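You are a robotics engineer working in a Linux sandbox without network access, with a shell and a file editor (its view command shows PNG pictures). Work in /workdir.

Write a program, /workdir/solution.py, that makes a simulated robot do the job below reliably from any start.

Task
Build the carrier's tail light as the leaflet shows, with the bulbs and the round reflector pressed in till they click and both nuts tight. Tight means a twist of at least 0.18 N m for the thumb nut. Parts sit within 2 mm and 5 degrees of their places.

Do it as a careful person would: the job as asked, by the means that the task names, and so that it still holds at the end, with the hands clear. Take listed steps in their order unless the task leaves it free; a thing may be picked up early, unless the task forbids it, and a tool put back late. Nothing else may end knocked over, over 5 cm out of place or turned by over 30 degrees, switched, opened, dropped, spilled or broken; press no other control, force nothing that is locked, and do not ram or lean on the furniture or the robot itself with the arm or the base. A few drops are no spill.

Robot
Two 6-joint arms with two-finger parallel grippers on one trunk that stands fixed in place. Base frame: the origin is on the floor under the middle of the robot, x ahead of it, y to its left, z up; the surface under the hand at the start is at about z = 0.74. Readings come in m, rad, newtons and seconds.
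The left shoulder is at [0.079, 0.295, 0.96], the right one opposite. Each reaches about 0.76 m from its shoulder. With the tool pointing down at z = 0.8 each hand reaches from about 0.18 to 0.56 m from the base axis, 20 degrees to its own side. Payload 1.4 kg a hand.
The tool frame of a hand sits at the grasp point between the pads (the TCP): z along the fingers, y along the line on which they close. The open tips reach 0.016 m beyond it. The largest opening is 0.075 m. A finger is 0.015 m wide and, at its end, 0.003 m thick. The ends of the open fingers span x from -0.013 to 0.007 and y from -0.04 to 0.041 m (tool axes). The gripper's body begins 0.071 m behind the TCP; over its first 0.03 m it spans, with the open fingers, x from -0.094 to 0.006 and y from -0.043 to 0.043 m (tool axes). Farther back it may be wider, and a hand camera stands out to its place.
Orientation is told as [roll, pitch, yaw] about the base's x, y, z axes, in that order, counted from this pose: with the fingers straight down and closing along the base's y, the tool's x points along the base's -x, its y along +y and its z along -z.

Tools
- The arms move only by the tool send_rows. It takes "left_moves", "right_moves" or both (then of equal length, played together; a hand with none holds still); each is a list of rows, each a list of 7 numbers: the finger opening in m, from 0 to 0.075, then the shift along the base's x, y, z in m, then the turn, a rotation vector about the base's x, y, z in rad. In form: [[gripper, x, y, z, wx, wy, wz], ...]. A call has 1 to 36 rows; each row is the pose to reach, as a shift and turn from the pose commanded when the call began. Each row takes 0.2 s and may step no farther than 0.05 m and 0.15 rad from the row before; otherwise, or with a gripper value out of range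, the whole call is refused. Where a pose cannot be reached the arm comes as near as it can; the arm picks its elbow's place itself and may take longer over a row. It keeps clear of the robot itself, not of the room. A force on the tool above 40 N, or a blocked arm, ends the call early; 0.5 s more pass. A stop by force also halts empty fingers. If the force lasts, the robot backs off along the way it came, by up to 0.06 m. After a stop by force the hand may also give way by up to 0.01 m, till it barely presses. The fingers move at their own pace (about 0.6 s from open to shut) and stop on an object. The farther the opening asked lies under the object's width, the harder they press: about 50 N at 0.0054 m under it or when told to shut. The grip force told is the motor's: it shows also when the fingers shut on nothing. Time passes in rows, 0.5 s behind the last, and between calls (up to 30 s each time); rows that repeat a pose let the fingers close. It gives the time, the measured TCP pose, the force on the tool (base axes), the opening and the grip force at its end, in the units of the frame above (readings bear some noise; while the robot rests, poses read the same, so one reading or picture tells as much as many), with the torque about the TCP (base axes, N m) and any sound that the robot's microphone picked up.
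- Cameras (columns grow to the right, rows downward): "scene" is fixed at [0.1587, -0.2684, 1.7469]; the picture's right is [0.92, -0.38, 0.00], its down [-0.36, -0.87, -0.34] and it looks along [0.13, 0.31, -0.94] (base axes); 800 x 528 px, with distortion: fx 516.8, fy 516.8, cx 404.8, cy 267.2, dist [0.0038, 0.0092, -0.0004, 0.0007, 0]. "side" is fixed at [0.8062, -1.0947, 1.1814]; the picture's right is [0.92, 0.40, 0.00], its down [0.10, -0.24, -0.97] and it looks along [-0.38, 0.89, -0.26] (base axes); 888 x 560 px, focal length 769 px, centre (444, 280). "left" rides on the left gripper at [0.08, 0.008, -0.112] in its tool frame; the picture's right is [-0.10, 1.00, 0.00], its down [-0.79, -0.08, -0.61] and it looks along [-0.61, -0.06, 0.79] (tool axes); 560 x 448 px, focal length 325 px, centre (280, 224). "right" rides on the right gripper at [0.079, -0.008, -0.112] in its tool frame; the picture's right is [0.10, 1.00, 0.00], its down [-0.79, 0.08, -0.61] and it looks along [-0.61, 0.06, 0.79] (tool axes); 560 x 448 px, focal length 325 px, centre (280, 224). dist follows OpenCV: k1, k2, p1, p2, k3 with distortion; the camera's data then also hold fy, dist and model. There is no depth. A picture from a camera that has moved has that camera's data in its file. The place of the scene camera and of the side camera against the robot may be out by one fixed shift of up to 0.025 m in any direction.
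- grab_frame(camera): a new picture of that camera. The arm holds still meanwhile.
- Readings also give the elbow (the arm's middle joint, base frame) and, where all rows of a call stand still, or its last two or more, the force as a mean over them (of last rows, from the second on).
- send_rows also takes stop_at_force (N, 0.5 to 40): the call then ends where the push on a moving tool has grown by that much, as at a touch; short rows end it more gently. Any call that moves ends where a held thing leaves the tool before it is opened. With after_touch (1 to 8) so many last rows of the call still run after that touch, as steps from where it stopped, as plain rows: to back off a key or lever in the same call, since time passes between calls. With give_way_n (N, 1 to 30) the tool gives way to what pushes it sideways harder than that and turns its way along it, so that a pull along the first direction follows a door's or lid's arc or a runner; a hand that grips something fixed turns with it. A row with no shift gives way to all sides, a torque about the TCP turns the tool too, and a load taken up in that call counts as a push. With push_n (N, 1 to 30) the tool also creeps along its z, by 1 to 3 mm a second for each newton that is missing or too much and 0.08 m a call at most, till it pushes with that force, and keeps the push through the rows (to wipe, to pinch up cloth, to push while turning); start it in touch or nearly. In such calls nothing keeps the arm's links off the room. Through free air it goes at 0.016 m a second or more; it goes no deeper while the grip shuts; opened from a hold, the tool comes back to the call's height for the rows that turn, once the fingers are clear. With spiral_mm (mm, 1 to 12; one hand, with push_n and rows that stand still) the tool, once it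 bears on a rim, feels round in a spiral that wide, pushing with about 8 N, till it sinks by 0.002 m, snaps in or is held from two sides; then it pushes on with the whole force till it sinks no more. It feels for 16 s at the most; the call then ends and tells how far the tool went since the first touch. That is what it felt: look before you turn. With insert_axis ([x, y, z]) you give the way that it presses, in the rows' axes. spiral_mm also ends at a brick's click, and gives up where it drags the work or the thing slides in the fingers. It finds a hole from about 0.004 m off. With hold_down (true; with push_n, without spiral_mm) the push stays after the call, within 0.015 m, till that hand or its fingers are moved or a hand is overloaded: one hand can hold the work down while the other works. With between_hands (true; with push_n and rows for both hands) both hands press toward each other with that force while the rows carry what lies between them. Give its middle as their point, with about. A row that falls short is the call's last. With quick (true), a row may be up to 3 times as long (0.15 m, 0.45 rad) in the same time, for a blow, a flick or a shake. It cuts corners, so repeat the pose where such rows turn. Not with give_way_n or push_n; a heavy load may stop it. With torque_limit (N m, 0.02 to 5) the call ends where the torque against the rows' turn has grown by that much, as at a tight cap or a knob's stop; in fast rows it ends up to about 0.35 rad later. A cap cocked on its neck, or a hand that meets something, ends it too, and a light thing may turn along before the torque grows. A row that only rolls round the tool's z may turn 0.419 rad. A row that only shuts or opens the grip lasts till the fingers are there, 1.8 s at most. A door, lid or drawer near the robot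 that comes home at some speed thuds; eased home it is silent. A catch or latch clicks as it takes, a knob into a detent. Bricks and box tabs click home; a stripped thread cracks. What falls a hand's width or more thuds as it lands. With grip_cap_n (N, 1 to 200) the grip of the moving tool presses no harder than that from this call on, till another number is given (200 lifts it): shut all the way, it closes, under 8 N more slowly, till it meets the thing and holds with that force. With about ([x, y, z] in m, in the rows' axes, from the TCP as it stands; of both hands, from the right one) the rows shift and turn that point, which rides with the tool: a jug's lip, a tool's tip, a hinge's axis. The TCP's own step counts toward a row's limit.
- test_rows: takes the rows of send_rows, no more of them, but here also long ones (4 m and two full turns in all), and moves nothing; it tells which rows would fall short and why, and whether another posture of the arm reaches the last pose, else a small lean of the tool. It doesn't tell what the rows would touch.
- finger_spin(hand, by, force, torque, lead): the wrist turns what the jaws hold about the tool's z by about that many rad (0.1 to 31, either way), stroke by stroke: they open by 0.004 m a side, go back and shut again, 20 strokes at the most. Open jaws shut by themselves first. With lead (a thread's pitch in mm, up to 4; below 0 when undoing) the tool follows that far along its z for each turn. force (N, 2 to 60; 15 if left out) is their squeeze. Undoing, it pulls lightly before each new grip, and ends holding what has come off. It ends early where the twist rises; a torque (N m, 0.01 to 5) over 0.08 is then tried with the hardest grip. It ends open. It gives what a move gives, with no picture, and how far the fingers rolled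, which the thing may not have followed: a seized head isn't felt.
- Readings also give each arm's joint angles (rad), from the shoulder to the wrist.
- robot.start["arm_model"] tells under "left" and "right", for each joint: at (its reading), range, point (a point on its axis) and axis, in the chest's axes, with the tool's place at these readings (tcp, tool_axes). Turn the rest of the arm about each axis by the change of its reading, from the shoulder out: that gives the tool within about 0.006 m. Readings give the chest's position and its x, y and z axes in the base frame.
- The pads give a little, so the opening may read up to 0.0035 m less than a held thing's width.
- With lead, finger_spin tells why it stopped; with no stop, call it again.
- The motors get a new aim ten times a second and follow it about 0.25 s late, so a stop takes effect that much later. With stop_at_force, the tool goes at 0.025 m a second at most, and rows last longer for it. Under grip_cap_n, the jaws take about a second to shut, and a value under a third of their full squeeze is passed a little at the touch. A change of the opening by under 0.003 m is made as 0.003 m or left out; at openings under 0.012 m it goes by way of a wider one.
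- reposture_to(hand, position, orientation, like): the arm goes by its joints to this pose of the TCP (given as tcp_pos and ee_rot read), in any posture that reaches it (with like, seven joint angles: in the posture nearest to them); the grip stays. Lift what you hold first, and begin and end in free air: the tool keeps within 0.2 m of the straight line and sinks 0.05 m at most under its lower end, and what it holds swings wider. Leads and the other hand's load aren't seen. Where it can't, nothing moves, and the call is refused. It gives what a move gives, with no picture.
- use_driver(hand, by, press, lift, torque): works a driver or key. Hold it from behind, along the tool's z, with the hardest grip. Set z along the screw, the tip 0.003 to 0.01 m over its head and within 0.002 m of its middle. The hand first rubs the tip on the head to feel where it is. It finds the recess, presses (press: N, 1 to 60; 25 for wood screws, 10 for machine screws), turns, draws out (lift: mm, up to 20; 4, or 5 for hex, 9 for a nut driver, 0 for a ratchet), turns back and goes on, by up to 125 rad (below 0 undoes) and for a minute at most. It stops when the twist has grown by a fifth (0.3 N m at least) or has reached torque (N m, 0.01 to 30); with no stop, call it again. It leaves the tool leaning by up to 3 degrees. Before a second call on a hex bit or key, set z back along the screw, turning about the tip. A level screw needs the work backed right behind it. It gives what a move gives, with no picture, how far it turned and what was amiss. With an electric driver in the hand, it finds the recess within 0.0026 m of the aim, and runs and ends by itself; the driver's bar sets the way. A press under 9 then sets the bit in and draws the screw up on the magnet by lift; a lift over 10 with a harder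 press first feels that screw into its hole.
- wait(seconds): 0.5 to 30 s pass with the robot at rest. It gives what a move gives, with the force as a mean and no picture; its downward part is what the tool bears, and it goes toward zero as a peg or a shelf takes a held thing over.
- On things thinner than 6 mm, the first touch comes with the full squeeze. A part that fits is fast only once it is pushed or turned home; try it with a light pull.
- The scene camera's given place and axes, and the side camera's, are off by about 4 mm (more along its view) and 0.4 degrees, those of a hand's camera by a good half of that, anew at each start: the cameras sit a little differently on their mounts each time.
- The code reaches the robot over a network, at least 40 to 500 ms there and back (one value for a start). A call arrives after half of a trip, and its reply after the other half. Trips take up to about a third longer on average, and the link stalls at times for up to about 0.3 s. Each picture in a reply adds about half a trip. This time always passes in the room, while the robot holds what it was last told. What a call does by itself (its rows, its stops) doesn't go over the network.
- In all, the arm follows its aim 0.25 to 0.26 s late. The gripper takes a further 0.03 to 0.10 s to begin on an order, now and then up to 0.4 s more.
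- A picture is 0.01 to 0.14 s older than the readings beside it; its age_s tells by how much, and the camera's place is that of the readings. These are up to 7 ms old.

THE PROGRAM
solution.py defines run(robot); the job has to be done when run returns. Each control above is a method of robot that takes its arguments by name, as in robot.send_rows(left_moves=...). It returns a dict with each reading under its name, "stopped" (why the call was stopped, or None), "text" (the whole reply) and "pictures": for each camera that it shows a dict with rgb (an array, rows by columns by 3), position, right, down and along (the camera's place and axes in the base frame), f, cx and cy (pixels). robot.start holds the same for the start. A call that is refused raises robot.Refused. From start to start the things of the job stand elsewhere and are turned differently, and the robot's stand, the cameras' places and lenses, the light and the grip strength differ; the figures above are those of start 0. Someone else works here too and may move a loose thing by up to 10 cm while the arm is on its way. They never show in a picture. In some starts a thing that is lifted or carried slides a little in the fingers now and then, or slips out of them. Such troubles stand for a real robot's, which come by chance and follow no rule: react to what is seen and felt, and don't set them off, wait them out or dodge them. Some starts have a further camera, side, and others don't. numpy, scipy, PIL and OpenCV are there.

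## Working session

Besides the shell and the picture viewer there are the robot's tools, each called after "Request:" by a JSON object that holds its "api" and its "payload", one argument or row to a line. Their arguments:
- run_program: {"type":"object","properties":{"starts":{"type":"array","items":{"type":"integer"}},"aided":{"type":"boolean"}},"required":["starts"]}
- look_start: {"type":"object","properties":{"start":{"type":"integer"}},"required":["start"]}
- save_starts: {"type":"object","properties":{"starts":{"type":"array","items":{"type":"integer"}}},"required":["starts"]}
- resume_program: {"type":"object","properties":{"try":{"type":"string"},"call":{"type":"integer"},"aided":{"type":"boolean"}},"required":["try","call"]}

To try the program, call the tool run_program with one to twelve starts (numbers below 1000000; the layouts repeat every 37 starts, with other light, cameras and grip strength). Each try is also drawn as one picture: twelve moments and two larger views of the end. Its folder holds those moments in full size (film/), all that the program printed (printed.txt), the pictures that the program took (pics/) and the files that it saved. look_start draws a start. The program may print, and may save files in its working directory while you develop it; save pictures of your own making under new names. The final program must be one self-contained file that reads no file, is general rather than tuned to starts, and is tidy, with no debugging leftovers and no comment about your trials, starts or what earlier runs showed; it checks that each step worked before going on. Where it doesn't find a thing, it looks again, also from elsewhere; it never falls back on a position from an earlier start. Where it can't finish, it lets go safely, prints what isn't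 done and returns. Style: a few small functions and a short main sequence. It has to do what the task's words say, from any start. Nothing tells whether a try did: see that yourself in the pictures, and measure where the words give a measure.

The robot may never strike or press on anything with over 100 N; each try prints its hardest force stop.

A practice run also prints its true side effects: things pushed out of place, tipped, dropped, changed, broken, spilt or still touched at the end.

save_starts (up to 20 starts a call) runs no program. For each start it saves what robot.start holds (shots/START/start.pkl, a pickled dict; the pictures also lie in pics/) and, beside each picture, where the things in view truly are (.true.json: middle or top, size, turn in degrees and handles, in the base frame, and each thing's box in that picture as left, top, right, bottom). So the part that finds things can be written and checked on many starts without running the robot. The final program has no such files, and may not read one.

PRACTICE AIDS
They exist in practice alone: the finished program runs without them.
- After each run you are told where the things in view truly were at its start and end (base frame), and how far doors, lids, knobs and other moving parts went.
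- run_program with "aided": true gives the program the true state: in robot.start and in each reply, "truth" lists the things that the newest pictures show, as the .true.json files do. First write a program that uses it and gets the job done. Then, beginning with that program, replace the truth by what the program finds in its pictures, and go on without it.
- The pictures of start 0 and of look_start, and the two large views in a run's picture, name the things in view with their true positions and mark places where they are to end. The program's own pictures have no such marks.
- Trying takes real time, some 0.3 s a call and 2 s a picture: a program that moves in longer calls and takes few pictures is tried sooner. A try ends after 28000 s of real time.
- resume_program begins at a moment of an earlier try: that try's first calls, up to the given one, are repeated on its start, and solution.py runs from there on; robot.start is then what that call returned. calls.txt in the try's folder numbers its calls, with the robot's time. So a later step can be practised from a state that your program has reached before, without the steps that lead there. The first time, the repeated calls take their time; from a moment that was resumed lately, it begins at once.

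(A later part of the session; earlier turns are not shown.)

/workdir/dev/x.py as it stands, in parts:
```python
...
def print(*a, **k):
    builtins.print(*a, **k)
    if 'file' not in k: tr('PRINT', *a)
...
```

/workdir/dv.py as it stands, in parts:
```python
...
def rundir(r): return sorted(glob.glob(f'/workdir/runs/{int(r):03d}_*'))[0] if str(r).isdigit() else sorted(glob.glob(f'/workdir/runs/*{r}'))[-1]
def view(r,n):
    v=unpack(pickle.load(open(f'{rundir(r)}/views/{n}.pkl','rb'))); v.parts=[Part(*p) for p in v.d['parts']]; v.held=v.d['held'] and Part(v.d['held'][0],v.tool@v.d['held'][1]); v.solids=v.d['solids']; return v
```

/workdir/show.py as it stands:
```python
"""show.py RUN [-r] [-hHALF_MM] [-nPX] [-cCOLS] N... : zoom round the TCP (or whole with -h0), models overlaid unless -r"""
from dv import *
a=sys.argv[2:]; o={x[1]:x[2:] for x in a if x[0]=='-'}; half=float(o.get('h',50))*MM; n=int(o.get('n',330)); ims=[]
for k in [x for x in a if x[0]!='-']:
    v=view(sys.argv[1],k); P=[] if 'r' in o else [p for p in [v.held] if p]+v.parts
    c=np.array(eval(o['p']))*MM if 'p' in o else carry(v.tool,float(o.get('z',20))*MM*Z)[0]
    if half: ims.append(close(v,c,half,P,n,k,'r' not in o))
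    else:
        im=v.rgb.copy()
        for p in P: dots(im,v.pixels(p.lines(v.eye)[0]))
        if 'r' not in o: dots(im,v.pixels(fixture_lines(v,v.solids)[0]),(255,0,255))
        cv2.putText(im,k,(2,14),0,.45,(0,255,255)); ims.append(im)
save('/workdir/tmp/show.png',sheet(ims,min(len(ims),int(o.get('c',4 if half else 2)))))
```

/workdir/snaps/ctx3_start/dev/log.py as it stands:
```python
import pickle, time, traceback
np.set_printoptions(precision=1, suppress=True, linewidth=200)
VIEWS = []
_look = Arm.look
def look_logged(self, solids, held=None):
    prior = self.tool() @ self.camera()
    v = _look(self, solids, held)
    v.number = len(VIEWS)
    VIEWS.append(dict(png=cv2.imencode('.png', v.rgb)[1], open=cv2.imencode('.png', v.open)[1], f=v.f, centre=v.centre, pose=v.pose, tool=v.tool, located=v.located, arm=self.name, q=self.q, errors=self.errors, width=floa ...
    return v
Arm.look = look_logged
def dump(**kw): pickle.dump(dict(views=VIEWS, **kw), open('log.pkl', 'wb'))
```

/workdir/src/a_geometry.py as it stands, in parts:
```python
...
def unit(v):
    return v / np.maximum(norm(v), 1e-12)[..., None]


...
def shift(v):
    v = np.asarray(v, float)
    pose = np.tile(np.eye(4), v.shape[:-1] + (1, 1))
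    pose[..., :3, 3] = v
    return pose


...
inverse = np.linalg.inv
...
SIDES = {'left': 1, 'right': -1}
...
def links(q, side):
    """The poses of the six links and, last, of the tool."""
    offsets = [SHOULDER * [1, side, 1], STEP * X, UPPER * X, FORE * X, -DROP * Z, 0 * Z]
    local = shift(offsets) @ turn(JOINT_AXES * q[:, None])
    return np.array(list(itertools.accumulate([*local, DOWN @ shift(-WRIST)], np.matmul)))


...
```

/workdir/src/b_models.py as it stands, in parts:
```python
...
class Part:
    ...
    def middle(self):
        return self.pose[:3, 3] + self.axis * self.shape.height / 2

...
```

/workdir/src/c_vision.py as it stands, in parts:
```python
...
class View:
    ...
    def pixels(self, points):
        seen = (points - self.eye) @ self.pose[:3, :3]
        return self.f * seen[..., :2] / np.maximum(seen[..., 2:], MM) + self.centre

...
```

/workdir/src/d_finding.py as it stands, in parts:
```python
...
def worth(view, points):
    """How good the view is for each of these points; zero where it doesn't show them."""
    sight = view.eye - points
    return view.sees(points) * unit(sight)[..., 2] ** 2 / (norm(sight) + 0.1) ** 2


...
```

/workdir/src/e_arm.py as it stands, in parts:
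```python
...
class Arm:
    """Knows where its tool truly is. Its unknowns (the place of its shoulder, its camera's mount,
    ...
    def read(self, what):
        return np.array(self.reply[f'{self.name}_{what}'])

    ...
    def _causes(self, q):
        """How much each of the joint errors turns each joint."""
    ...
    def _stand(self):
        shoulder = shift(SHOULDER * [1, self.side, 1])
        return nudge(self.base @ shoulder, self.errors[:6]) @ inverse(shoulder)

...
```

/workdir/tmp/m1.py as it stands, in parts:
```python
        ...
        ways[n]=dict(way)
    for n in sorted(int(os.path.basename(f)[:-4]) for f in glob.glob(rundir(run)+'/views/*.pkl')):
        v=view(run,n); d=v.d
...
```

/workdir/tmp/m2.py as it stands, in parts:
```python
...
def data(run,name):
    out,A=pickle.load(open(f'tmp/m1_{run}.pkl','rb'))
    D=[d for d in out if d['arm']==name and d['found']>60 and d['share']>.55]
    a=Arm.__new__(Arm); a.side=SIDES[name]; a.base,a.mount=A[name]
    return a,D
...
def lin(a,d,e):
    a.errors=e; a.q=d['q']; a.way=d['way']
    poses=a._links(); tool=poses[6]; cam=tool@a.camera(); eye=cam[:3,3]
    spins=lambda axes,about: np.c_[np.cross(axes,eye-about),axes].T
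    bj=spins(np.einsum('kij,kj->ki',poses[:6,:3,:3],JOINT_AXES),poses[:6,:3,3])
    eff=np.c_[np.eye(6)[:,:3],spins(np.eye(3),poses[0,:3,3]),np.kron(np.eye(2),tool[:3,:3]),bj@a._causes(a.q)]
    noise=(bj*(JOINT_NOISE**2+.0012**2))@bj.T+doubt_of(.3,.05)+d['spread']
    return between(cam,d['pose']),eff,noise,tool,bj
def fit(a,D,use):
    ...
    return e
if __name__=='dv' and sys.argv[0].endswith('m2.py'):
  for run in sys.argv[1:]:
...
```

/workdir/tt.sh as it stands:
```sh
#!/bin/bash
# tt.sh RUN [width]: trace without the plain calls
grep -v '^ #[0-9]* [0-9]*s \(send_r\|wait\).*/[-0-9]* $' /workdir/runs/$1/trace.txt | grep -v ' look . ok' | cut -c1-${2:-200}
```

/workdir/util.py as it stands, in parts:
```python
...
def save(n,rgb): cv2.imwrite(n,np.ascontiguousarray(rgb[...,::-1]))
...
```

```bash
cd /workdir && sed -i "s/if __name__=='dv' and sys.argv/if sys.argv/" tmp/m2.py && time ./py tmp/m2.py 029_start14 029_start7 029_start8 029_start11 026_start3
```

```text
029_start14 left 86 base [ 22. -17.  -8.  10. -11.  -2.] mnt [-1.  1.  1.  3. -0. -0.] zero [   3.    5. -122.   26.  -23.]
   bend 0.42 n  4 med [-9.2  0.4 -4.2 -4.5 -0.3 -0.8] sd [0.9 0.7 2.5 2.3 1.6 0.3]
   bend 0.55 n 19 med [-6.2  0.2 -0.9  2.1 -2.2  0.6] sd [2.2 1.1 0.8 6.6 5.6 2.6]
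   bend 0.67 n 16 med [-4.  -0.4 -0.4  2.2 -2.2 -0.1] sd [3.5 1.4 1.  4.2 3.1 1.3]
   bend 0.82 n 26 med [-2.2 -0.6  0.3  0.5  0.8  0.2] sd [1.  0.7 0.9 4.3 2.7 1.3]
   bend 0.97 n 10 med [-0.7 -1.   0.2  1.4  1.1 -0.3] sd [1.3 0.6 0.9 3.5 0.8 1. ]
   bend 1.24 n 10 med [ 0.  -0.  -0.2 -0.5 -1.3  0.1] sd [0.4 0.4 0.9 1.7 3.8 2.2]
   bend 1.51 n  1 med [ 0.5  0.1  0.4  2.8  3.5 -3.1] sd [0. 0. 0. 0. 0. 0.]
029_start14 right 156 base [ -8.  -9.  -0.   0. -14.   4.] mnt [ 5. -0. -5.  3.  1. -0.] zero [ -2.   3.  10. -12.  10.]
   bend 0.39 n  2 med [ 0.1  0.2  0.4 -0.2 -2.9  1.6] sd [0.3 0.3 0.5 2.  1.1 0.2]
   bend 0.59 n  8 med [-0.5 -0.2  0.3  2.5 -1.5 -0.6] sd [0.4 1.2 0.8 5.5 1.8 4.4]
   bend 0.68 n 16 med [-0.  -0.5  0.1  2.9 -2.2  0.6] sd [0.4 1.  0.3 4.6 3.7 1.4]
   bend 0.84 n 32 med [-0.   0.3  0.2 -0.4 -1.2  0.8] sd [0.6 0.5 0.6 2.  2.8 1.3]
   bend 0.99 n 37 med [-0.  -0.   0.   0.5  0.4  0.2] sd [0.7 0.9 0.7 2.4 4.  2.3]
   bend 1.27 n 40 med [-0.2 -0.2 -0.  -0.2 -0.8  0.4] sd [0.4 0.6 0.5 2.7 3.3 2.1]
   bend 1.81 n 21 med [-0.1 -0.  -0.3  1.8  0.1  0.7] sd [0.5 0.8 0.6 2.1 3.4 2.1]
029_start7 left 75 base [ -8.  11.   0.  -1. -23.   2.] mnt [ 2.  1. -4.  1.  6. -0.] zero [-6.  4. 28. -6. 20.]
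   bend 0.57 n  1 med [ 0.2 -0.2 -1.   1.   6.6 -2.3] sd [0. 0. 0. 0. 0. 0.]
   bend 0.85 n  5 med [ 0.3 -0.2  0.4  1.5  0.4  0.4] sd [0.1 0.2 0.3 1.8 1.5 1.1]
   bend 1.02 n 14 med [-0.   0.2  0.2 -0.4  1.2  0.3] sd [0.6 0.6 0.8 2.4 3.6 2.7]
   bend 1.29 n 25 med [-0.1  0.   0.1 -0.4  0.5  0.2] sd [0.6 0.3 0.3 2.  2.5 2.7]
   bend 1.90 n 30 med [-0.2  0.2 -0.1 -1.4 -2.1 -0.5] sd [0.4 0.2 0.3 1.9 2.8 1.9]
029_start7 right 71 base [-17.  12.   1.  -3. -13.  -4.] mnt [-3. -1.  1.  4.  4.  0.] zero [ 0.  1. 62. 12. 79.]
   bend 0.55 n  1 med [-0.9 -0.4 -0.3 -3.8  0.7  0.2] sd [0. 0. 0. 0. 0. 0.]
   bend 0.68 n  3 med [-0.8 -0.2  0.4  0.9  1.8 -1. ] sd [0.2 0.9 0.2 2.7 4.8 0.7]
   bend 0.77 n  2 med [-0.3  0.1  0.3 -6.9 -0.9 -1.9] sd [ 1.5  0.5  0.1  5.  11.1  0.7]
   bend 1.01 n 18 med [-0.1  0.2  0.1  0.2  0.2 -0. ] sd [0.1 0.6 0.3 2.3 3.6 2. ]
   bend 1.23 n 24 med [-0.1 -0.2  0.1  0.9  0.1 -0.3] sd [0.7 0.4 0.4 2.3 3.4 2.2]
   bend 1.79 n 23 med [-0.1 -0.1 -0.2 -0.  -1.2 -0.1] sd [0.3 0.3 0.4 1.7 2.1 1.7]
029_start8 left 114 base [  2.  17.  -4.  -3. -19.   0.] mnt [ 0. -2.  2.  1. -0.  0.] zero [ -5.   1. -58. -15.  -7.]
   bend 0.52 n  9 med [-1.2 -0.5  0.1  1.5 -0.8 -0.6] sd [1.4 0.3 0.6 4.1 2.6 3.6]
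   bend 0.67 n 22 med [-1.  -0.4  0.2  3.5  0.3  0.2] sd [0.9 0.7 0.8 3.5 3.4 3.4]
   bend 0.85 n 26 med [-0.2  0.   0.4  0.5 -0.2  0.1] sd [0.7 0.6 0.9 1.9 2.3 1.9]
   bend 0.97 n 23 med [-0.4  0.3  0.4  0.8 -0.3  0.6] sd [0.4 0.5 0.5 2.6 2.6 1.5]
   bend 1.28 n 25 med [-0.1 -0.2 -0.   0.3 -0.  -0. ] sd [0.4 0.5 0.6 1.4 2.6 1.3]
   bend 1.76 n  9 med [ 0.4  0.6 -0.1 -1.3  1.1  1.5] sd [0.8 0.8 0.4 4.1 3.4 4.4]
029_start8 right 50 base [-10.  17.  -2.   2. -16.   1.] mnt [ 3. -2. -2.  5.  1.  0.] zero [ -0.   0. -15.  -2.  56.]
   bend 0.41 n  1 med [-0.6 -0.9  0.7 -1.1 -5.8 -1.3] sd [0. 0. 0. 0. 0. 0.]
   bend 0.52 n  4 med [ 0.2 -0.6  0.7  1.2 -3.7 -1.6] sd [0.3 0.3 1.  3.2 2.3 1.1]
   bend 0.68 n  6 med [ 0.2  0.1  0.1  0.7 -3.1 -0.8] sd [0.6 0.3 0.8 2.7 3.4 1.5]
   bend 0.84 n 14 med [-0.  -0.2 -0.1  1.3 -0.9  1.1] sd [0.6 0.5 0.9 6.1 2.7 2. ]
   bend 1.00 n  5 med [-0.2 -0.2  0.2 -3.1 -1.4 -0.7] sd [0.3 0.6 1.  0.8 1.  1.4]
   bend 1.32 n 11 med [ 0.2 -0.5  0.2  0.9  0.2  0.2] sd [0.4 0.6 0.4 2.5 1.9 1.6]
   bend 1.75 n  9 med [ 0.1  0.5  0.1 -0.8  1.   0.1] sd [0.4 0.3 0.3 2.7 1.2 1.8]
029_start11 left 63 base [-13. -13.   2.  -2.  -6.  -3.] mnt [ 3.  1. -1.  5. -0. -0.] zero [ 4. -2. 66. -7. 27.]
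   bend 0.42 n  5 med [-3.2  0.9 -0.7 -1.2 -0.2  3. ] sd [1.4 1.4 1.3 2.6 5.  2.3]
   bend 0.58 n  3 med [-1.5  0.2  0.1 -2.4 -3.8 -1.7] sd [1.5 1.1 0.6 8.5 7.9 3.6]
   bend 0.69 n 10 med [-1.1  0.8  0.6 -0.2 -1.1  1.7] sd [0.6 0.7 0.6 2.6 0.9 2.2]
   bend 0.84 n 18 med [-0.6  0.6  0.3  0.8 -1.4  1.6] sd [0.7 1.3 0.7 6.3 6.1 1.7]
   bend 0.98 n 13 med [-0.1  0.5  0.2 -0.2 -1.4 -0.1] sd [1.  0.8 0.9 2.6 2.9 4.2]
   bend 1.24 n 11 med [-0.2  0.1  0.2  0.2  1.1  0.5] sd [0.4 0.7 0.6 1.8 2.  1.6]
   bend 1.68 n  3 med [ 0.1  0.6 -0.  -1.5  1.3  0.9] sd [0.4 0.5 0.2 3.3 2.8 1.2]
029_start11 right 141 base [  1. -14.  -1.   1. -15.   6.] mnt [ 4. -0. -1. -2. -2. -0.] zero [ -6.  -3.   4. -21. -13.]
   bend 0.51 n  6 med [ -0.5   2.2   0.4 -15.  -12.3  -0.8] sd [0.7 2.2 0.3 2.3 5.4 1.3]
   bend 0.67 n 22 med [ 0.2  0.4  0.3  0.7 -0.9  0.4] sd [0.4 1.2 0.5 2.3 5.8 1.7]
   bend 0.82 n 35 med [0.1 0.3 0.1 0.2 0.4 0.9] sd [0.8 0.8 0.8 2.6 3.2 2.5]
   bend 0.99 n 29 med [-0.1  0.1  0.6 -0.6  1.  -0.8] sd [0.5 0.8 0.7 2.1 3.  2. ]
   bend 1.30 n 33 med [-0.  -0.1 -0.2  0.8 -0.8 -0.1] sd [0.7 0.7 0.6 2.8 3.1 1.6]
   bend 1.81 n 16 med [ 0.1 -0.1 -0.2 -0.8  1.4 -0.6] sd [0.7 0.8 0.9 3.3 4.1 3.3]
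026_start3 left 117 base [-21.   9.  -1.   0. -21.  11.] mnt [-5. -1.  4. -6. -2.  0.] zero [ -2.   2.  12. -37.  19.]
   bend 0.43 n  1 med [-1.5  0.7 -1.5  5.8  8.2 -0.3] sd [0. 0. 0. 0. 0. 0.]
   bend 0.54 n  4 med [-0.1  0.4 -0.2 -1.4  3.7  0.9] sd [0.9 0.7 0.3 4.5 1.4 0.3]
   bend 0.70 n  7 med [ 0.4  0.1 -0.5  0.7  0.5  0.9] sd [0.5 0.5 0.6 1.  5.3 1.4]
   bend 0.82 n 23 med [-0.2 -0.3  0.2  0.1  1.  -0.4] sd [1.1 0.9 0.5 4.  3.8 2.5]
   bend 1.01 n 41 med [ 0.1 -0.2  0.3  1.  -1.4  0. ] sd [0.7 0.6 0.7 3.2 4.  2.2]
   bend 1.25 n 32 med [-0.2  0.2 -0.  -0.6 -0.1  0.2] sd [1.1 0.8 0.8 3.6 4.  1.6]
   bend 1.65 n  9 med [ 0.  -0.2  0.2 -1.2  1.8 -1.9] sd [0.5 0.5 0.7 1.2 2.4 0.4]
026_start3 right 147 base [-23.   7.  -1.   1. -25.  11.] mnt [-1. -0.  3.  2.  4.  0.] zero [-10.  -1.  22. -39. -41.]
   bend 0.52 n  9 med [ 0.5 -0.3  0.5  0.5 -1.2 -1.2] sd [0.8 0.5 0.3 0.7 2.2 1.6]
   bend 0.68 n 16 med [ 0.  -0.1  0.  -0.9 -1.6 -0.1] sd [0.7 1.  0.4 1.6 4.6 2.1]
   bend 0.84 n 32 med [ 0.1  0.1  0.3  0.1  0.6 -0.8] sd [0.7 0.7 0.9 3.9 2.9 1.9]
   bend 0.99 n 47 med [ 0.1  0.3 -0.1  0.9 -1.8 -0.5] sd [0.7 1.4 0.7 4.8 3.6 1.7]
   bend 1.23 n 20 med [-0.   0.3 -0.3  0.8 -0.7 -0.6] sd [0.4 1.  0.5 1.9 2.5 0.6]
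   bend 1.80 n 23 med [ 0.   0.   0.1 -0.5  1.9  0.5] sd [0.6 0.5 0.5 2.3 1.7 0.8]
real	0m3.337s
user	0m3.249s
sys	0m0.056s
```

```bash
cd /workdir && cat > tmp/m3.py <<'EOF'
from dv import *
sys.argv[0]='x'; exec(open('tmp/m2.py').read().split("if sys.argv[0]")[0])
RUNS_=['029_start%d'%s for s in (14,7,8,9,10,11,12)]+['026_start2','026_start3']
rows=[];E=[]
for run in RUNS_:
    for name in SIDES:
        a,D=data(run,name); e=fit(a,D,lambda d:d['q'][2]>.9); E.append(e[:17])
        for d in D:
            r,J,N,tool,bj=lin(a,d,e); P=a._links(); out=unit(P[3,:3,3]-P[1,:3,3])
            t=r[:3]+np.cross(r[3:],tool[:3,3]-d['pose'][:3,3])
            rows.append([len(E)-1,d['q'][2],t@out,*out,t@np.cross(out,np.cross(Z,out))])
E=np.array(E); dE=E[::2]-E[1::2]
print('left-right base shift vs zero(1..5):'); A=dE[:,14:17]
for k in range(3):
    c=np.linalg.lstsq(np.c_[A,np.ones(len(A))],dE[:,k],rcond=None)[0]; print('xyz'[k],c.round(3).tolist(),'res',(dE[:,k]-np.c_[A,np.ones(len(A))]@c)*1e3)
print('zeros',(E[:,14:17]*1e3).round().astype(int).tolist())
pickle.dump((np.array(rows),E),open('tmp/m3.pkl','wb'))
EOF
./py tmp/m3.py
cat > tmp/m4.py <<'EOF'
from dv import *
sys.argv[0]='x'; exec(open('tmp/m2.py').read().split("if sys.argv[0]")[0])
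RUNS_=['029_start%d'%s for s in (14,7,8,9,10,11,12)]+['026_start2','026_start3']
K=[0,0]
def comp(e): return np.array([-.235*e[14],-.165*e[15]+.044*e[16]*0,.044*e[14]])
def _links(self):
    P=links(self.q+self._causes(self.q)@self.errors[12:],self.side); out=unit(P[3,:3,3]-P[1,:3,3])
    s=K[0]*(comp(self.errors)@out)**2*np.cos(self.q[2]/2)/(np.sin(self.q[2]/2)**2+K[1])
    return self._stand()@shift(-s*out)@P
Arm._links=_links
DATA=[data(run,name) for run in RUNS_ for name in SIDES]
for K[:] in ([0,0],[.5,0],[1,0],[.7,.02],[1,.02],[1.4,.02],[1.4,.05],[2,.05]):
    tot=[];txt=''
    for a,D in DATA:
        e=fit(a,D,lambda d:True); c=0;R=[]
        for d in D:
            r,J,N,tool,bj=lin(a,d,e); c+=20*np.log1p(r@inverse(N)@r/20)
            t=r[:3]+np.cross(r[3:],tool[:3,3]-d['pose'][:3,3]); R.append([d['q'][2],t[0]*np.cos(d['q'][0])+t[1]*np.sin(d['q'][0])])
        tot.append(c); R=np.array(R)
        if abs(e[14])>.055: txt+=' | %d: '%(e[14]*1e3)+' '.join('%.1f'%(1e3*np.median(R[(R[:,0]>lo)&(R[:,0]<hi),1])) for lo,hi in ((0,.5),(.5,.65),(.65,.9),(.9,3)) if ((R[:,0]>lo)&(R[:,0]<hi)).any())
    print(K,round(sum(tot)),round(tot[0]),txt,flush=True)
EOF
time ./py tmp/m4.py
```

```text
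left-right base shift vs zero(1..5):
x [-0.233, 0.026, -0.008, 0.0] res [-1.5  0.8  0.2  2.7  0.5 -1.2  0.7 -2.8  0.6]
y [0.002, -0.139, 0.052, -0.0] res [-0.4 -0.2  1.8 -0.5 -0.8  1.   0.  -0.4 -0.6]
z [0.029, -0.029, 0.006, -0.001] res [-1.3  1.1 -0.1  2.  -0.1 -0.7  0.8 -1.8  0. ]
zeros [[-119, 28, -24], [10, -12, 10], [27, -6, 20], [61, 11, 79], [-61, -15, -7], [-14, -2, 55], [26, 25, 30], [85, 3, 43], [44, -13, -1], [-47, 20, 82], [60, -7, 27], [3, -21, -14], [26, 12, -49], [-15, 17, -51], [-19, 10, 19], [-18, 31, 55], [12, -37, 20], [21, -38, -40]]
[0, 0] 10929 1702  | -129: -6.6 -2.3 -0.1 1.7 | 61: -0.6 -0.4 -0.1 | -63: -0.2 -0.8 0.1 0.1 | 83: -4.8 -0.0 0.2 | 56: -2.1 -0.9 -0.1 0.4
[0.5, 0] 10216 1181  | -128: -3.1 -1.2 -0.1 1.0 | 61: 0.2 -0.3 -0.0 | -61: 0.2 -0.4 0.1 -0.0 | 84: -2.5 0.2 0.1 | 58: -0.7 -0.7 -0.0 0.2
[1, 0] 9826 827  | -124: -0.7 -0.2 -0.2 0.3 | 61: 1.1 -0.2 -0.1 | -59: 0.3 -0.1 0.1 -0.1 | 88: 0.0 0.2 -0.1 | 61: 0.2 -0.5 -0.1 0.1
[0.7, 0.02] 10200 1160  | -128: -3.7 -1.2 -0.1 0.9 | 61: 0.3 -0.3 -0.0 | -61: 0.1 -0.4 0.1 -0.0 | 85: -2.5 0.4 0.1 | 57: -0.9 -0.6 -0.0 0.2
[1, 0.02] 9975 978  | -128: -2.6 -0.5 -0.1 0.5 | 61: 0.7 -0.3 -0.1 | -60: 0.2 -0.3 0.1 -0.0 | 86: -1.6 0.5 -0.0 | 59: -0.4 -0.6 -0.0 0.1
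[1.4, 0.02] 9839 828  | -126: -1.2 0.1 -0.0 0.1 | 61: 1.2 -0.2 -0.1 | -59: 0.2 -0.1 0.1 -0.1 | 88: -0.3 0.3 -0.1 | 60: 0.2 -0.4 0.0 0.1
[1.4, 0.05] 10001 986  | -129: -3.2 -0.5 0.1 0.4 | 61: 0.7 -0.2 -0.1 | -60: 0.1 -0.2 0.1 -0.1 | 86: -1.7 0.6 -0.0 | 58: -0.6 -0.6 0.0 0.1
[2, 0.05] 9900 862  | -127: -1.9 0.3 0.2 -0.2 | 61: 1.3 -0.2 -0.1 | -58: 0.1 -0.1 0.1 -0.1 | 89: -0.5 0.5 -0.2 | 60: 0.1 -0.4 0.1 0.1
real	1m0.484s
user	1m0.302s
sys	0m0.064s
```

```bash
cd /workdir
./tt.sh 029_start8 230 | awk '/CHECKPOINT.*bezel/{f=1} f' | head -60; tail -12 runs/029_start8/printed.txt; echo; ./tt.sh 029_start12 230 | awk '/CHECKPOINT.*bezel/{f=1} f' | head -50
```

```text
CHECKPOINT 1238 bezel1 cpu 95
   examined bezel  [97.1 -0.5 763.8] tilt 1 belief 0.67 moved 0.6 ['bezel[97.0 0.0 763.0] t0 z[0.759, 0.768]']
PLAN bezel[97.1 -0.6 759.3] ax(0.4 0.4)  -> bezel[0.0 0.0 766.0] ax(0.0 0.0) left cost 2.5 lean 20 width 58 tool z [-0.01, -0.35, -0.94]
   hover belief bezel 0.12 [97.0 -0.1 763.8]
PRINT trying again: the bezel is not where it was
CHECKPOINT 1245 bezel1 cpu 96
   examined bezel  [99.5 -1.6 763.5] tilt 0 belief 0.53 moved 2.7 ['bezel[97.0 0.0 763.0] t0 z[0.759, 0.768]']
PLAN bezel[99.5 -1.6 759.0] ax(0.5 0.1)  -> bezel[0.0 0.0 766.0] ax(0.0 0.0) left cost 2.7 lean 25 width 58 tool z [-0.01, -0.42, -0.91]
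   hover belief bezel 0.48 [102.0 -1.4 763.8]
   approached [102.9 53.9 765.1] miss [0.4 0.2 1.2]
 #1272 look l UNLOCATED tool [97.7 62.2 794.2] corr [0.0 0.0 0.0] n 20 0.93
   in hand bezel[47.9 1.1 41.3] ax(23.7 1.3) moved [0.3 -0.1 -0.1] belief 0.23 OFF 6.2 mid [96.7 1.8 780.1] tilt 2 ['bezel[91.0 3.0 778.0] t2 z[0.769, 0.787]']
PRINT trying again: the bezel sits wrong in the hand
 #1274 look l UNLOCATED tool [97.8 62.2 794.0] corr [0.0 0.0 0.0] n 20 0.93
   in hand bezel[45.6 6.6 43.1] ax(24.6 1.3) moved [-0.0 -0.0 0.1] belief 0.10  mid [91.0 2.9 777.7] tilt 3 ['bezel[91.0 3.0 778.0] t2 z[0.77, 0.787]']
 #1275 1443s send_r l n15 [-242.1 92.1 -28.5]  tcp[542.2 98.6 854.6] F[-1.5  0.   0.4] T0.01 w0.0/42 stopped in row 4 (left hand): the held thing left the tool; the commanded pose is now the measured one
   touched down from [-0.5 2.8 27.8] [0.3 2.7 27.2] miss [-5.0 3.2 2.7] [-3.5 3.2 3.8] BLOCKED
CHECKPOINT 1283 bezel1 cpu 98
 #1286 look l UNLOCATED tool [81.3 129.7 865.0] corr [0.0 0.0 0.0] n 97 0.54
   EXAMINE FAILED bezel  [92.3 15.6 763.9] tilt 1 belief 0.35 moved 13.8 ['bezel[87.0 17.0 759.0] t12 z[0.749, 0.77]']
FIND [87.0 2.9 764.4]
    self.take_stock(list(filter(None, views)), places[norm((places - near)[:, :2]) < 0.15])
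    ~~~~~~~~~~~~~~~^^^^^^^^^^^^^^^^^^^^^^^^^^^^^^^^^^^^^^^^^^^^^^^^^^^^^^^^^^^^^^^^^^^^^^^^
  File "solution.py", line 1129, in take_stock
    for score, part in search(*sort, places, views, self.parts, 3 * self.missing(*sort) + 4):
                       ~~~~~~^^^^^^^^^^^^^^^^^^^^^^^^^^^^^^^^^^^^^^^^^^^^^^^^^^^^^^^^^^^^^^^
  File "solution.py", line 749, in search
    guesses = [find_flat(kind, best_views(views, places.mean(0), solids), xs, ys, z, np.arange(-40, 41, 2))
               ~~~~~~~~~^^^^^^^^^^^^^^^^^^^^^^^^^^^^^^^^^^^^^^^^^^^^^^^^^^^^^^^^^^^^^^^^^^^^^^^^^^^^^^^^^^^
  File "solution.py", line 773, in find_flat
    options.append((score.max(), shift(places[score.argmax()]) @ spin))
                    ^^^^^^^^^
AttributeError: 'int' object has no attribute 'max'

CHECKPOINT 1010 bezel1 cpu 91
   examined bezel  [97.2 -0.3 763.9] tilt 0 belief 0.64 moved 0.6 ['bezel[97.0 0.0 763.0] t0 z[0.759, 0.768]']
PLAN bezel[97.2 -0.3 759.4] ax(-0.2 0.3)  -> bezel[0.0 0.0 766.0] ax(0.0 0.0) left cost 1.2 lean 5 width 58 tool z [0.0, -0.09, -1.0]
   hover belief bezel 0.70 [96.8 -0.1 763.9]
   approached [96.8 -1.1 765.0] miss [-2.0 0.9 -3.5]
 #1037 look l UNLOCATED tool [94.9 2.7 802.2] corr [0.0 0.0 0.0] n 10 0.75
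   in hand bezel[-0.1 -0.1 14.0] ax(4.7 0.6) moved [-0.3 -0.0 0.1] belief 0.52  mid [94.9 1.7 792.7] tilt 0 ['bezel[94.0 2.0 792.0] t1 z[0.785, 0.798]']
   in hand bezel[-0.2 -0.1 14.0] ax(4.8 0.5) moved [-0.1 0.0 0.0] belief 0.54  mid [-0.6 -0.8 827.8] tilt 1 ['bezel[-0.0 0.0 828.0] t1 z[0.822, 0.834]']
   approached [0.0 -112.0 815.0] miss [0.1 0.3 -1.4] [0.2 0.3 -0.5]
   in hand bezel[-0.2 -0.1 14.0] ax(4.8 0.5) moved [-0.0 0.0 0.0] belief 0.51  mid [0.3 0.3 818.6] tilt 0 ['bezel[1.0 0.0 819.0] t0 z[0.814, 0.824]']
   step [-5.0] to mouth [-0.4 0.8 -2.4] [-0.3 0.8 -1.9]
   step [-5.0] to mouth [-1.1 1.0 -11.7] [-1.0 1.0 -10.6]
   touched down from [-1.1 1.0 33.3] [-1.0 1.0 34.4] miss [-0.3 0.5 -0.3] [-0.4 0.5 0.3] 
   inserted bezel calls 22
CHECKPOINT 1059 bezel1 cpu 93
   examined bezel  [1.5 1.4 771.4] tilt 1 belief 0.42 moved 2.2 ['bezel[-0.0 1.0 770.0] t0 z[0.766, 0.775]']
PLAN bezel[1.5 1.3 766.9] ax(0.5 0.9)  -> bezel[0.0 0.0 766.0] ax(0.0 0.0) left cost 1.1 lean 0 width 58 tool z [-0.01, -0.02, -1.0]
   hover belief bezel 0.59 [2.0 1.4 771.4]
   approached [2.1 2.4 772.4] miss [-0.5 0.1 0.6]
   in hand bezel[-1.1 0.0 18.8] ax(-1.3 -0.1) moved [-0.8 -0.0 0.8] belief 0.48  mid [-0.6 1.8 794.9] tilt 1 ['bezel[-1.0 1.0 794.0] t1 z[0.789, 0.8]']
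   in hand bezel[-1.7 -0.1 19.1] ax(-1.5 -0.3) moved [-0.6 -0.1 0.3] belief 0.62  mid [0.4 -0.3 826.8] tilt 0 ['bezel[1.0 0.0 827.0] t0 z[0.821, 0.832]']
   approached [0.0 -112.0 815.0] miss [-0.4 -0.3 -4.1] [-0.3 -0.3 -3.5]
   in hand bezel[-1.8 -0.0 19.2] ax(-1.4 -0.3) moved [-0.1 0.0 0.1] belief 0.61  mid [-0.6 -0.1 815.9] tilt 0 ['bezel[-1.0 0.0 816.0] t0 z[0.811, 0.821]']
   step [-5.0] to mouth [-0.8 1.8 -7.7] [-0.8 1.8 -6.1]
   touched down from [-0.8 1.8 37.3] [-0.8 1.8 38.9] miss [0.0 1.0 -0.2] [-0.5 1.0 0.6] 
   inserted bezel calls 17
CHECKPOINT 1093 bezel1 cpu 94
   examined bezel  [1.4 1.3 771.6] tilt 1 belief 0.40 moved 2.2 ['bezel[-1.0 1.0 770.0] t0 z[0.766, 0.775]']
PLAN bezel[1.4 1.2 767.1] ax(0.3 0.9)  -> bezel[0.0 0.0 766.0] ax(0.0 0.0) left cost 1.1 lean 0 width 58 tool z [-0.0, -0.02, -1.0]
   hover belief bezel 0.56 [2.0 1.3 771.6]
   approached [2.0 2.3 772.6] miss [0.1 0.3 -0.5]
   in hand bezel[-2.1 0.0 17.6] ax(-1.2 -0.3) moved [-0.8 -0.0 1.0] belief 0.50  mid [0.7 1.3 798.8] tilt 0 ['bezel[-0.0 1.0 798.0] t0 z[0.794, 0.803]']
   in hand bezel[-2.6 -0.0 18.0] ax(-1.5 -0.4) moved [-0.5 -0.1 0.4] belief 0.63  mid [1.0 0.2 827.9] tilt 0 ['bezel[1.0 0.0 828.0] t0 z[0.823, 0.833]']
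   approached [0.0 -112.0 815.0] miss [-0.4 -0.1 -1.1] [-0.3 -0.1 -0.0]
   in hand bezel[-2.7 -0.0 18.0] ax(-1.4 -0.4) moved [-0.1 -0.0 0.1] belief 0.61  mid [-1.2 0.0 819.0] tilt 0 ['bezel[-1.0 0.0 819.0] t0 z[0.814, 0.824]']
   step [-5.0] to mouth [0.2 -0.1 -1.0] [0.2 -0.1 0.2]
   step [-5.0] to mouth [0.3 -0.0 -5.8] [0.3 -0.0 -4.6]
   touched down from [0.3 -0.0 39.2] [0.3 -0.0 40.4] miss [-0.6 0.2 -0.6] [-0.3 0.2 0.3] 
   inserted bezel calls 24
CHECKPOINT 1135 bezel1 cpu 95
   EXAMINE FAILED bezel  [1.5 6.2 771.2] tilt 1 belief 0.39 moved 6.4 ['bezel[-1.0 0.0 770.0] t0 z[0.766, 0.775]']
FIND [-0.3 0.0 770.9]
```

```bash
cd /workdir && for s in 7 9 10; do echo == $s; grep -n -m2 -B7 "would meet" runs/029_start$s/trace.txt | cut -c1-330 | head -20; done
```

```text
== 7
1014- #805 957s send_r l n11 [-118.1 337.0 133.5]  tcp[260.8 469.1 989.6] F[3.1 1.6 0.7] T0.09 w0.0/13 
1015- #806 959s send_r r n6 [-31.6 199.7 -102.4]  tcp[228.5 -270.5 887.2] F[ 3.4 -1.   0.5] T0.09 w75.0/0 
1016- #807 look r ok tool [-147.7 -291.5 878.5] corr [-0.1 -0.1 -0.1] n 105 0.90
1017- #808 963s send_r r n14 [22.2 45.6 -22.4]  tcp[249.8 -225.0 865.4] F[0.3 0.8 3.2] T-0.09 w75.0/0 
1018- #809 look r ok tool [-125.8 -240.2 863.2] corr [0.2 0.4 -0.4] n 138 0.91
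1019-   examined lens red [-155.9 -286.5 773.1] tilt 1 belief 0.75 moved 0.3 ['lens[-156.0 -287.0 773.0] t0 z[0.749, 0.797]']
1020-PLAN lens[-155.8 -286.1 749.1] ax(-0.4 -1.0) red -> lens[0.0 -112.0 763.0] ax(0.0 0.0) right cost 0.1 lean 0 width 45 tool z [0.01, 0.02, -1.0]
1021: #810 968s send_r r n20 [-37.2 -45.0 -40.3]  tcp[215.0 -268.6 858.8] F[1.7 1.4 1.9] T-0.08 w58.8/0 right hand out of reach, approached as far as the arm can: row 19 (row 19: the arm would meet the robot's body; short by 0.005 m and 0.0 rad)
--
1226- #968 look l ok tool [-126.5 325.4 855.9] corr [0.5 0.3 0.2] n 55 0.94
1227-   examined lens red [-175.8 304.6 772.8] tilt 1 belief 0.68 moved 0.7 ['lens[-176.0 305.0 773.0] t0 z[0.749, 0.797]']
1228-PLAN lens[-175.5 304.7 748.8] ax(-0.7 -0.2) red -> lens[0.0 0.0 763.0] ax(0.0 0.0) left cost 0.1 lean 5 width 45 tool z [-0.07, 0.01, -1.0]
1229- #969 1153s send_r l n21 [-51.2 -18.4 -33.2]  tcp[195.6 329.9 822.3] F[-1.2 -0.7  3. ] T0.04 w57.0/0 
1230- #970 look l ok tool [-176.6 308.8 821.2] corr [-0.3 -0.2 -0.2] n 62 0.61
1231-   hover belief lens 0.21 [-176.3 305.0 772.8]
1232- #971 1154s send_r l n1 [-0.2 -3.3 -0.1]  tcp[195.5 329.3 822.6] F[-0.1  0.2  1.9] T-0.01 w57.0/0 
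1233: #972 1155s send_r l n1 [-0.0 -3.2 -0.1]  tcp[195.5 329.3 822.6] F[-0.4  0.3  1.1] T-0.03 w57.0/0 left hand out of reach, approached as far as the arm can: row 1 (row 1: the arm would meet the robot's body; short by 0.004 m and 0.017 rad)
== 9
760- #595 690s send_r r n10 [-206.8 -162.4 7.5]  tcp[219.4 -253.5 864.0] F[ 6.3  2.2 -2.4] T0.05 w0.0/29 
761- #596 691s send_r r n2 [0.0 0.0 0.0]  tcp[218.7 -253.8 864.4] F[ 0.6  0.5 -0.8] T0.03 w74.9/0 
762- #597 look r ok tool [-207.9 -167.1 851.6] corr [0.2 -0.3 -0.4] n 54 0.92
763- #598 693s send_r r n3 [0.5 29.4 -3.1]  tcp[218.4 -225.3 861.7] F[-3.9 -2.4  1.1] T-0.02 w74.9/0 
764- #599 look r ok tool [-208.9 -135.8 848.2] corr [1.1 0.9 -0.1] n 42 0.91
765-   examined bulb white [-219.1 -166.2 748.6] tilt 88 belief 0.41 moved 0.3 ['bulb[-220.0 -167.0 749.0] t90 z[0.738, 0.761]']
766-PLAN bulb[-215.2 -183.7 748.1] ax(-12.6 77.3) white -> bulb[-76.9 -227.7 758.3] ax(-10.0 80.0) right cost 6.0 lean 90 width 19 tool z [-0.17, -0.01, -0.98]
767: #600 699s send_r r n12 [-16.6 -17.4 -69.1]  tcp[202.0 -234.8 815.6] F[-3.1  1.5 -1. ] T-0.08 w27.5/0 right hand out of reach, approached as far as the arm can: row 9 (row 9: the arm would meet the robot's body; short by 0.007 m and 0.157 rad)
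--
770- #601 701s send_r r n6 [14.5 -19.6 50.1]  tcp[216.1 -254.9 865.0] F[ 2.7  0.2 -0.1] T-0.01 w27.5/0 
771- #602 702s send_r r n2 [0.0 0.0 0.0]  tcp[216.3 -254.8 865.5] F[ 0.9 -0.3 -0.8] T-0.01 w74.9/0 
772- #603 look r ok tool [-210.2 -172.1 853.6] corr [-0.6 -0.1 -0.1] n 56 0.90
773- #604 706s send_r r n15 [15.6 44.4 -23.8]  tcp[233.7 -208.5 845.0] F[ 3.2 -1.9  2. ] T0.04 w74.9/0 
774- #605 look r ok tool [-189.2 -121.1 841.7] corr [0.4 -0.2 -0.4] n 91 0.96
775-   examined bulb white [-220.3 -166.6 749.7] tilt 91 belief 0.55 moved 1.6 ['bulb[-220.0 -167.0 749.0] t90 z[0.738, 0.761]']
776-PLAN bulb[-217.2 -184.3 749.8] ax(-9.9 80.0) white -> bulb[-76.9 -227.7 758.3] ax(-10.0 80.0) right cost 6.0 lean 95 width 19 tool z [-0.18, 0.05, -0.98]
777: #606 711s send_r r n4 [-31.2 -32.3 -49.6]  tcp[208.1 -234.9 800.2] F[ 5.   2.8 -1.9] T-0.10 w28.5/0 right hand out of reach, approached as far as the arm can: row 4 (row 4: the arm would meet the robot's body; short by 0.012 m and 0.035 rad)
== 10
1318-CHECKPOINT 1041 lens2 cpu 105
1319- #1042 1374s send_r l n12 [-96.7 197.8 17.3]  tcp[255.3 299.6 861.5] F[ 2.4 -1.4  0.4] T0.03 w75.0/0 
1320- #1043 look l ok tool [-117.2 326.3 858.7] corr [0.4 -0.5 -0.3] n 81 0.93
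1321- #1044 1377s send_r l n5 [9.2 -26.7 -0.4]  tcp[261.9 274.2 860.9] F[ 1.1 -1.1 -0.6] T0.02 w75.0/0 
1322- #1045 look l ok tool [-111.5 300.0 859.0] corr [0.3 -0.1 0.1] n 62 0.87
1323-   examined lens red [-167.5 295.0 773.3] tilt 1 belief 0.72 moved 0.9 ['lens[-168.0 295.0 773.0] t0 z[0.749, 0.797]']
1324-PLAN lens[-167.1 295.2 749.3] ax(-0.8 -0.4) red -> lens[0.0 0.0 763.0] ax(0.0 0.0) left cost 0.1 lean 0 width 45 tool z [0.01, 0.01, -1.0]
1325: #1046 1383s send_r l n24 [-61.3 -6.2 -38.1]  tcp[204.7 265.3 891.7] F[0.2 0.7 3.1] T-0.04 w59.0/0 left hand out of reach, approached as far as the arm can: row 22 (row 22: the arm would meet the robot's body; short by 0.015 m and 0.0 rad)
--
1405- #1107 1460s send_r l n8 [-40.1 -172.7 -115.0]  tcp[218.9 299.6 876.6] F[ 4.  -0.6 -0.4] T0.06 w59.0/0 
1406- #1108 1461s send_r l n2 [0.0 0.0 0.0]  tcp[218.5 299.1 876.7] F[1.2 0.1 0.8] T-0.03 w75.0/0 
1407- #1109 look l ok tool [-155.0 329.7 869.8] corr [0.2 -0.0 -0.1] n 138 0.84
1408- #1110 1466s send_r l n18 [37.8 -12.2 -15.0]  tcp[258.6 285.8 860.7] F[0.2 0.  2.8] T0.01 w75.0/0 
1409- #1111 look l ok tool [-114.0 312.9 858.5] corr [0.6 0.5 0.1] n 66 0.92
1410-   examined lens red [-167.8 295.2 773.1] tilt 0 belief 0.71 moved 0.4 ['lens[-168.0 295.0 773.0] t0 z[0.749, 0.797]']
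1411-PLAN lens[-167.7 295.3 749.1] ax(-0.2 -0.3) red -> lens[0.0 0.0 763.0] ax(0.0 0.0) left cost 0.2 lean 0 width 45 tool z [0.0, 0.0, -1.0]
1412: #1112 1471s send_r l n22 [-56.7 -19.6 -37.1]  tcp[208.2 265.9 880.5] F[-0.5 -0.6  0.6] T0.00 w59.0/0 left hand out of reach, approached as far as the arm can: row 21 (row 21: the arm would meet the robot's body; short by 0.027 m and 0.0 rad)
```

```bash
cd /workdir && ls runs/029_start12/views | sed 's/.pkl//' | sort -n | awk '$1>1005' | tr '\n' ' '; ./py show.py 029_start12 -h0 -c3 1012 1014 1061 1063 1137 1139 2>&1 | tail -3
```

```text
1008 1010 1012 1014 1016 1037 1039 1044 1062 1064 1066 1076 1078 1083 1096 1098 1100 1111 1113 1123 1138 1140 1142 1144 1146 1148     v=unpack(pickle.load(open(f'{rundir(r)}/views/{n}.pkl','rb'))); v.parts=[Part(*p) for p in v.d['parts']]; v.held=v.d['held'] and Part(v.d['held'][0],v.tool@v.d['held'][1]); v.solids=v.d['solids']; return v
                         ~~~~^^^^^^^^^^^^^^^^^^^^^^^^^^^^^^^^^^^
FileNotFoundError: [Errno 2] No such file or directory: '/workdir/runs/029_start12/views/1061.pkl'
```

View /workdir/tmp/show.png

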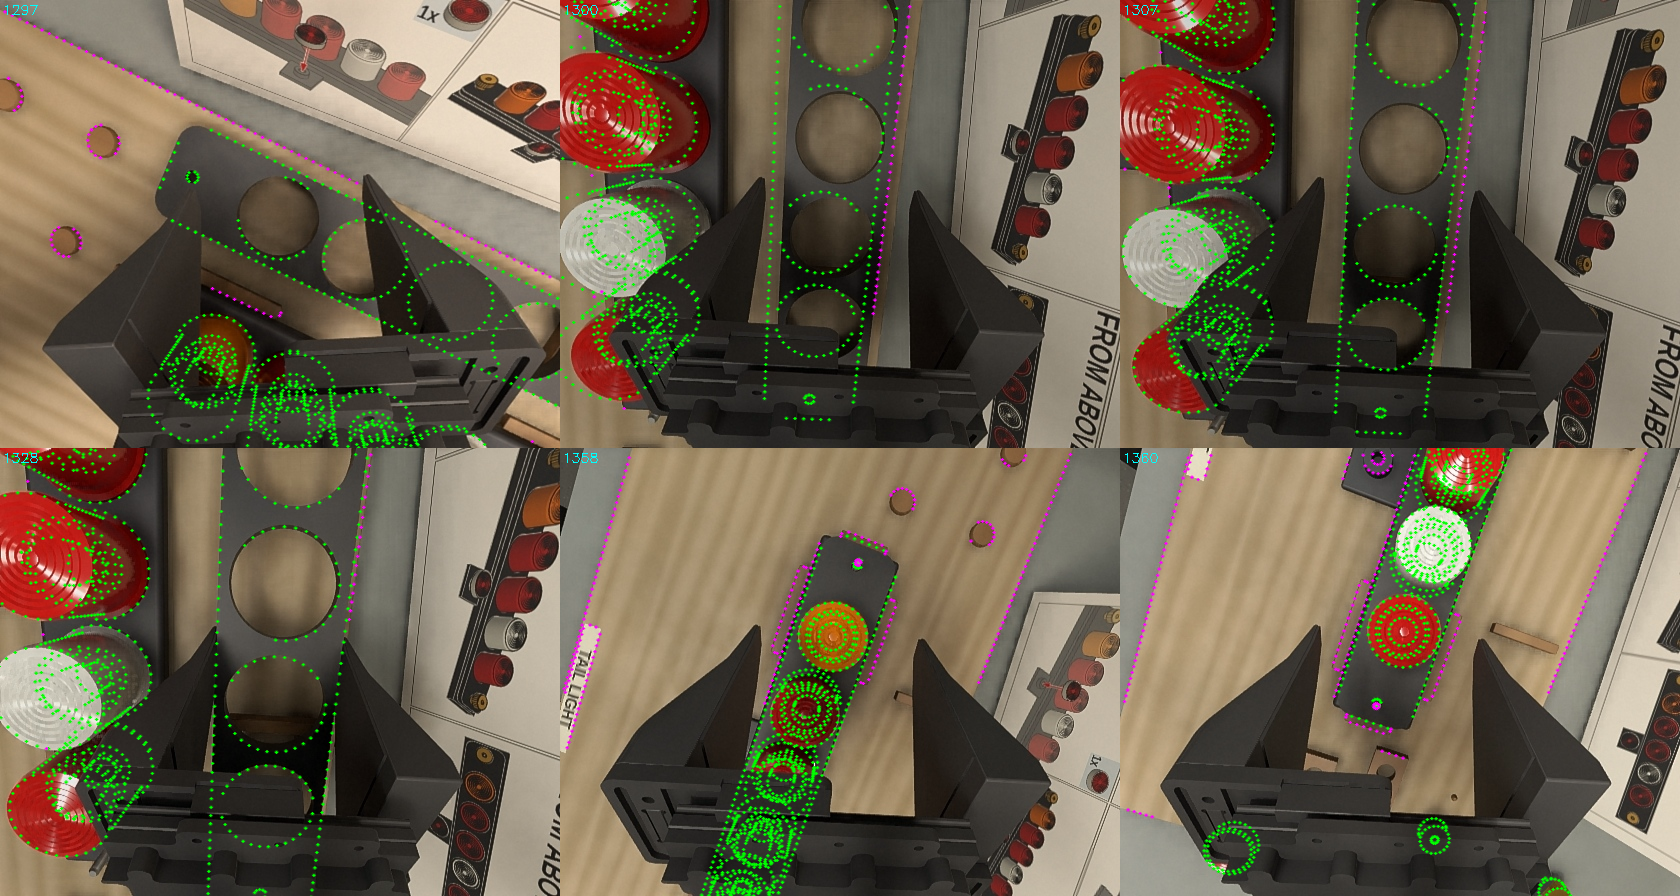

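```bash
cd /workdir && cat > tmp/n1.py <<'EOF'
from dv import *
ims=[]
for run,lo in (('029_start14',1340),('029_start11',1200),('029_start12',1060)):
    ns=[n for n in sorted(int(os.path.basename(f)[:-4]) for f in glob.glob(rundir(run)+'/views/*.pkl')) if n>lo][:40]
    V=[view(run,n) for n in ns]; V=[v for v in V if v.located and not v.held and any(p.kind=='bezel' and p.middle[0]<.02 for p in v.parts)]
    for y in (.125,-.125):
        c=np.array([.097,y,.759]); pts=c+np.outer([-1,0,1],.035*X)
        W=sorted(V,key=lambda v:-(worth(v,pts).min()))
        if not W: continue
        v=W[0]; xs=np.arange(.14,.054,-.00025); ys=y+np.arange(.04,-.04,-.00025)
        P=np.stack(np.meshgrid(xs,ys,[.759],indexing='ij'),-1)[:,:,0]
        im=cv2.remap(v.rgb,v.pixels(P).astype(np.float32),None,cv2.INTER_CUBIC)
        for k in range(0,344,40): im[k,::4]=(0,255,0)
        for k in range(0,320,40): im[::4,k]=(0,255,0)
        cv2.putText(im,'%s y0=%.0f eye %s'%(run[-2:],ys[0]*1e3,(v.eye*1e3).round()),(2,14),0,.4,(0,255,255)); ims.append(im)
save('/workdir/tmp/show.png',sheet(ims,4))
EOF
./py tmp/n1.py
```

```text
(no output)
```

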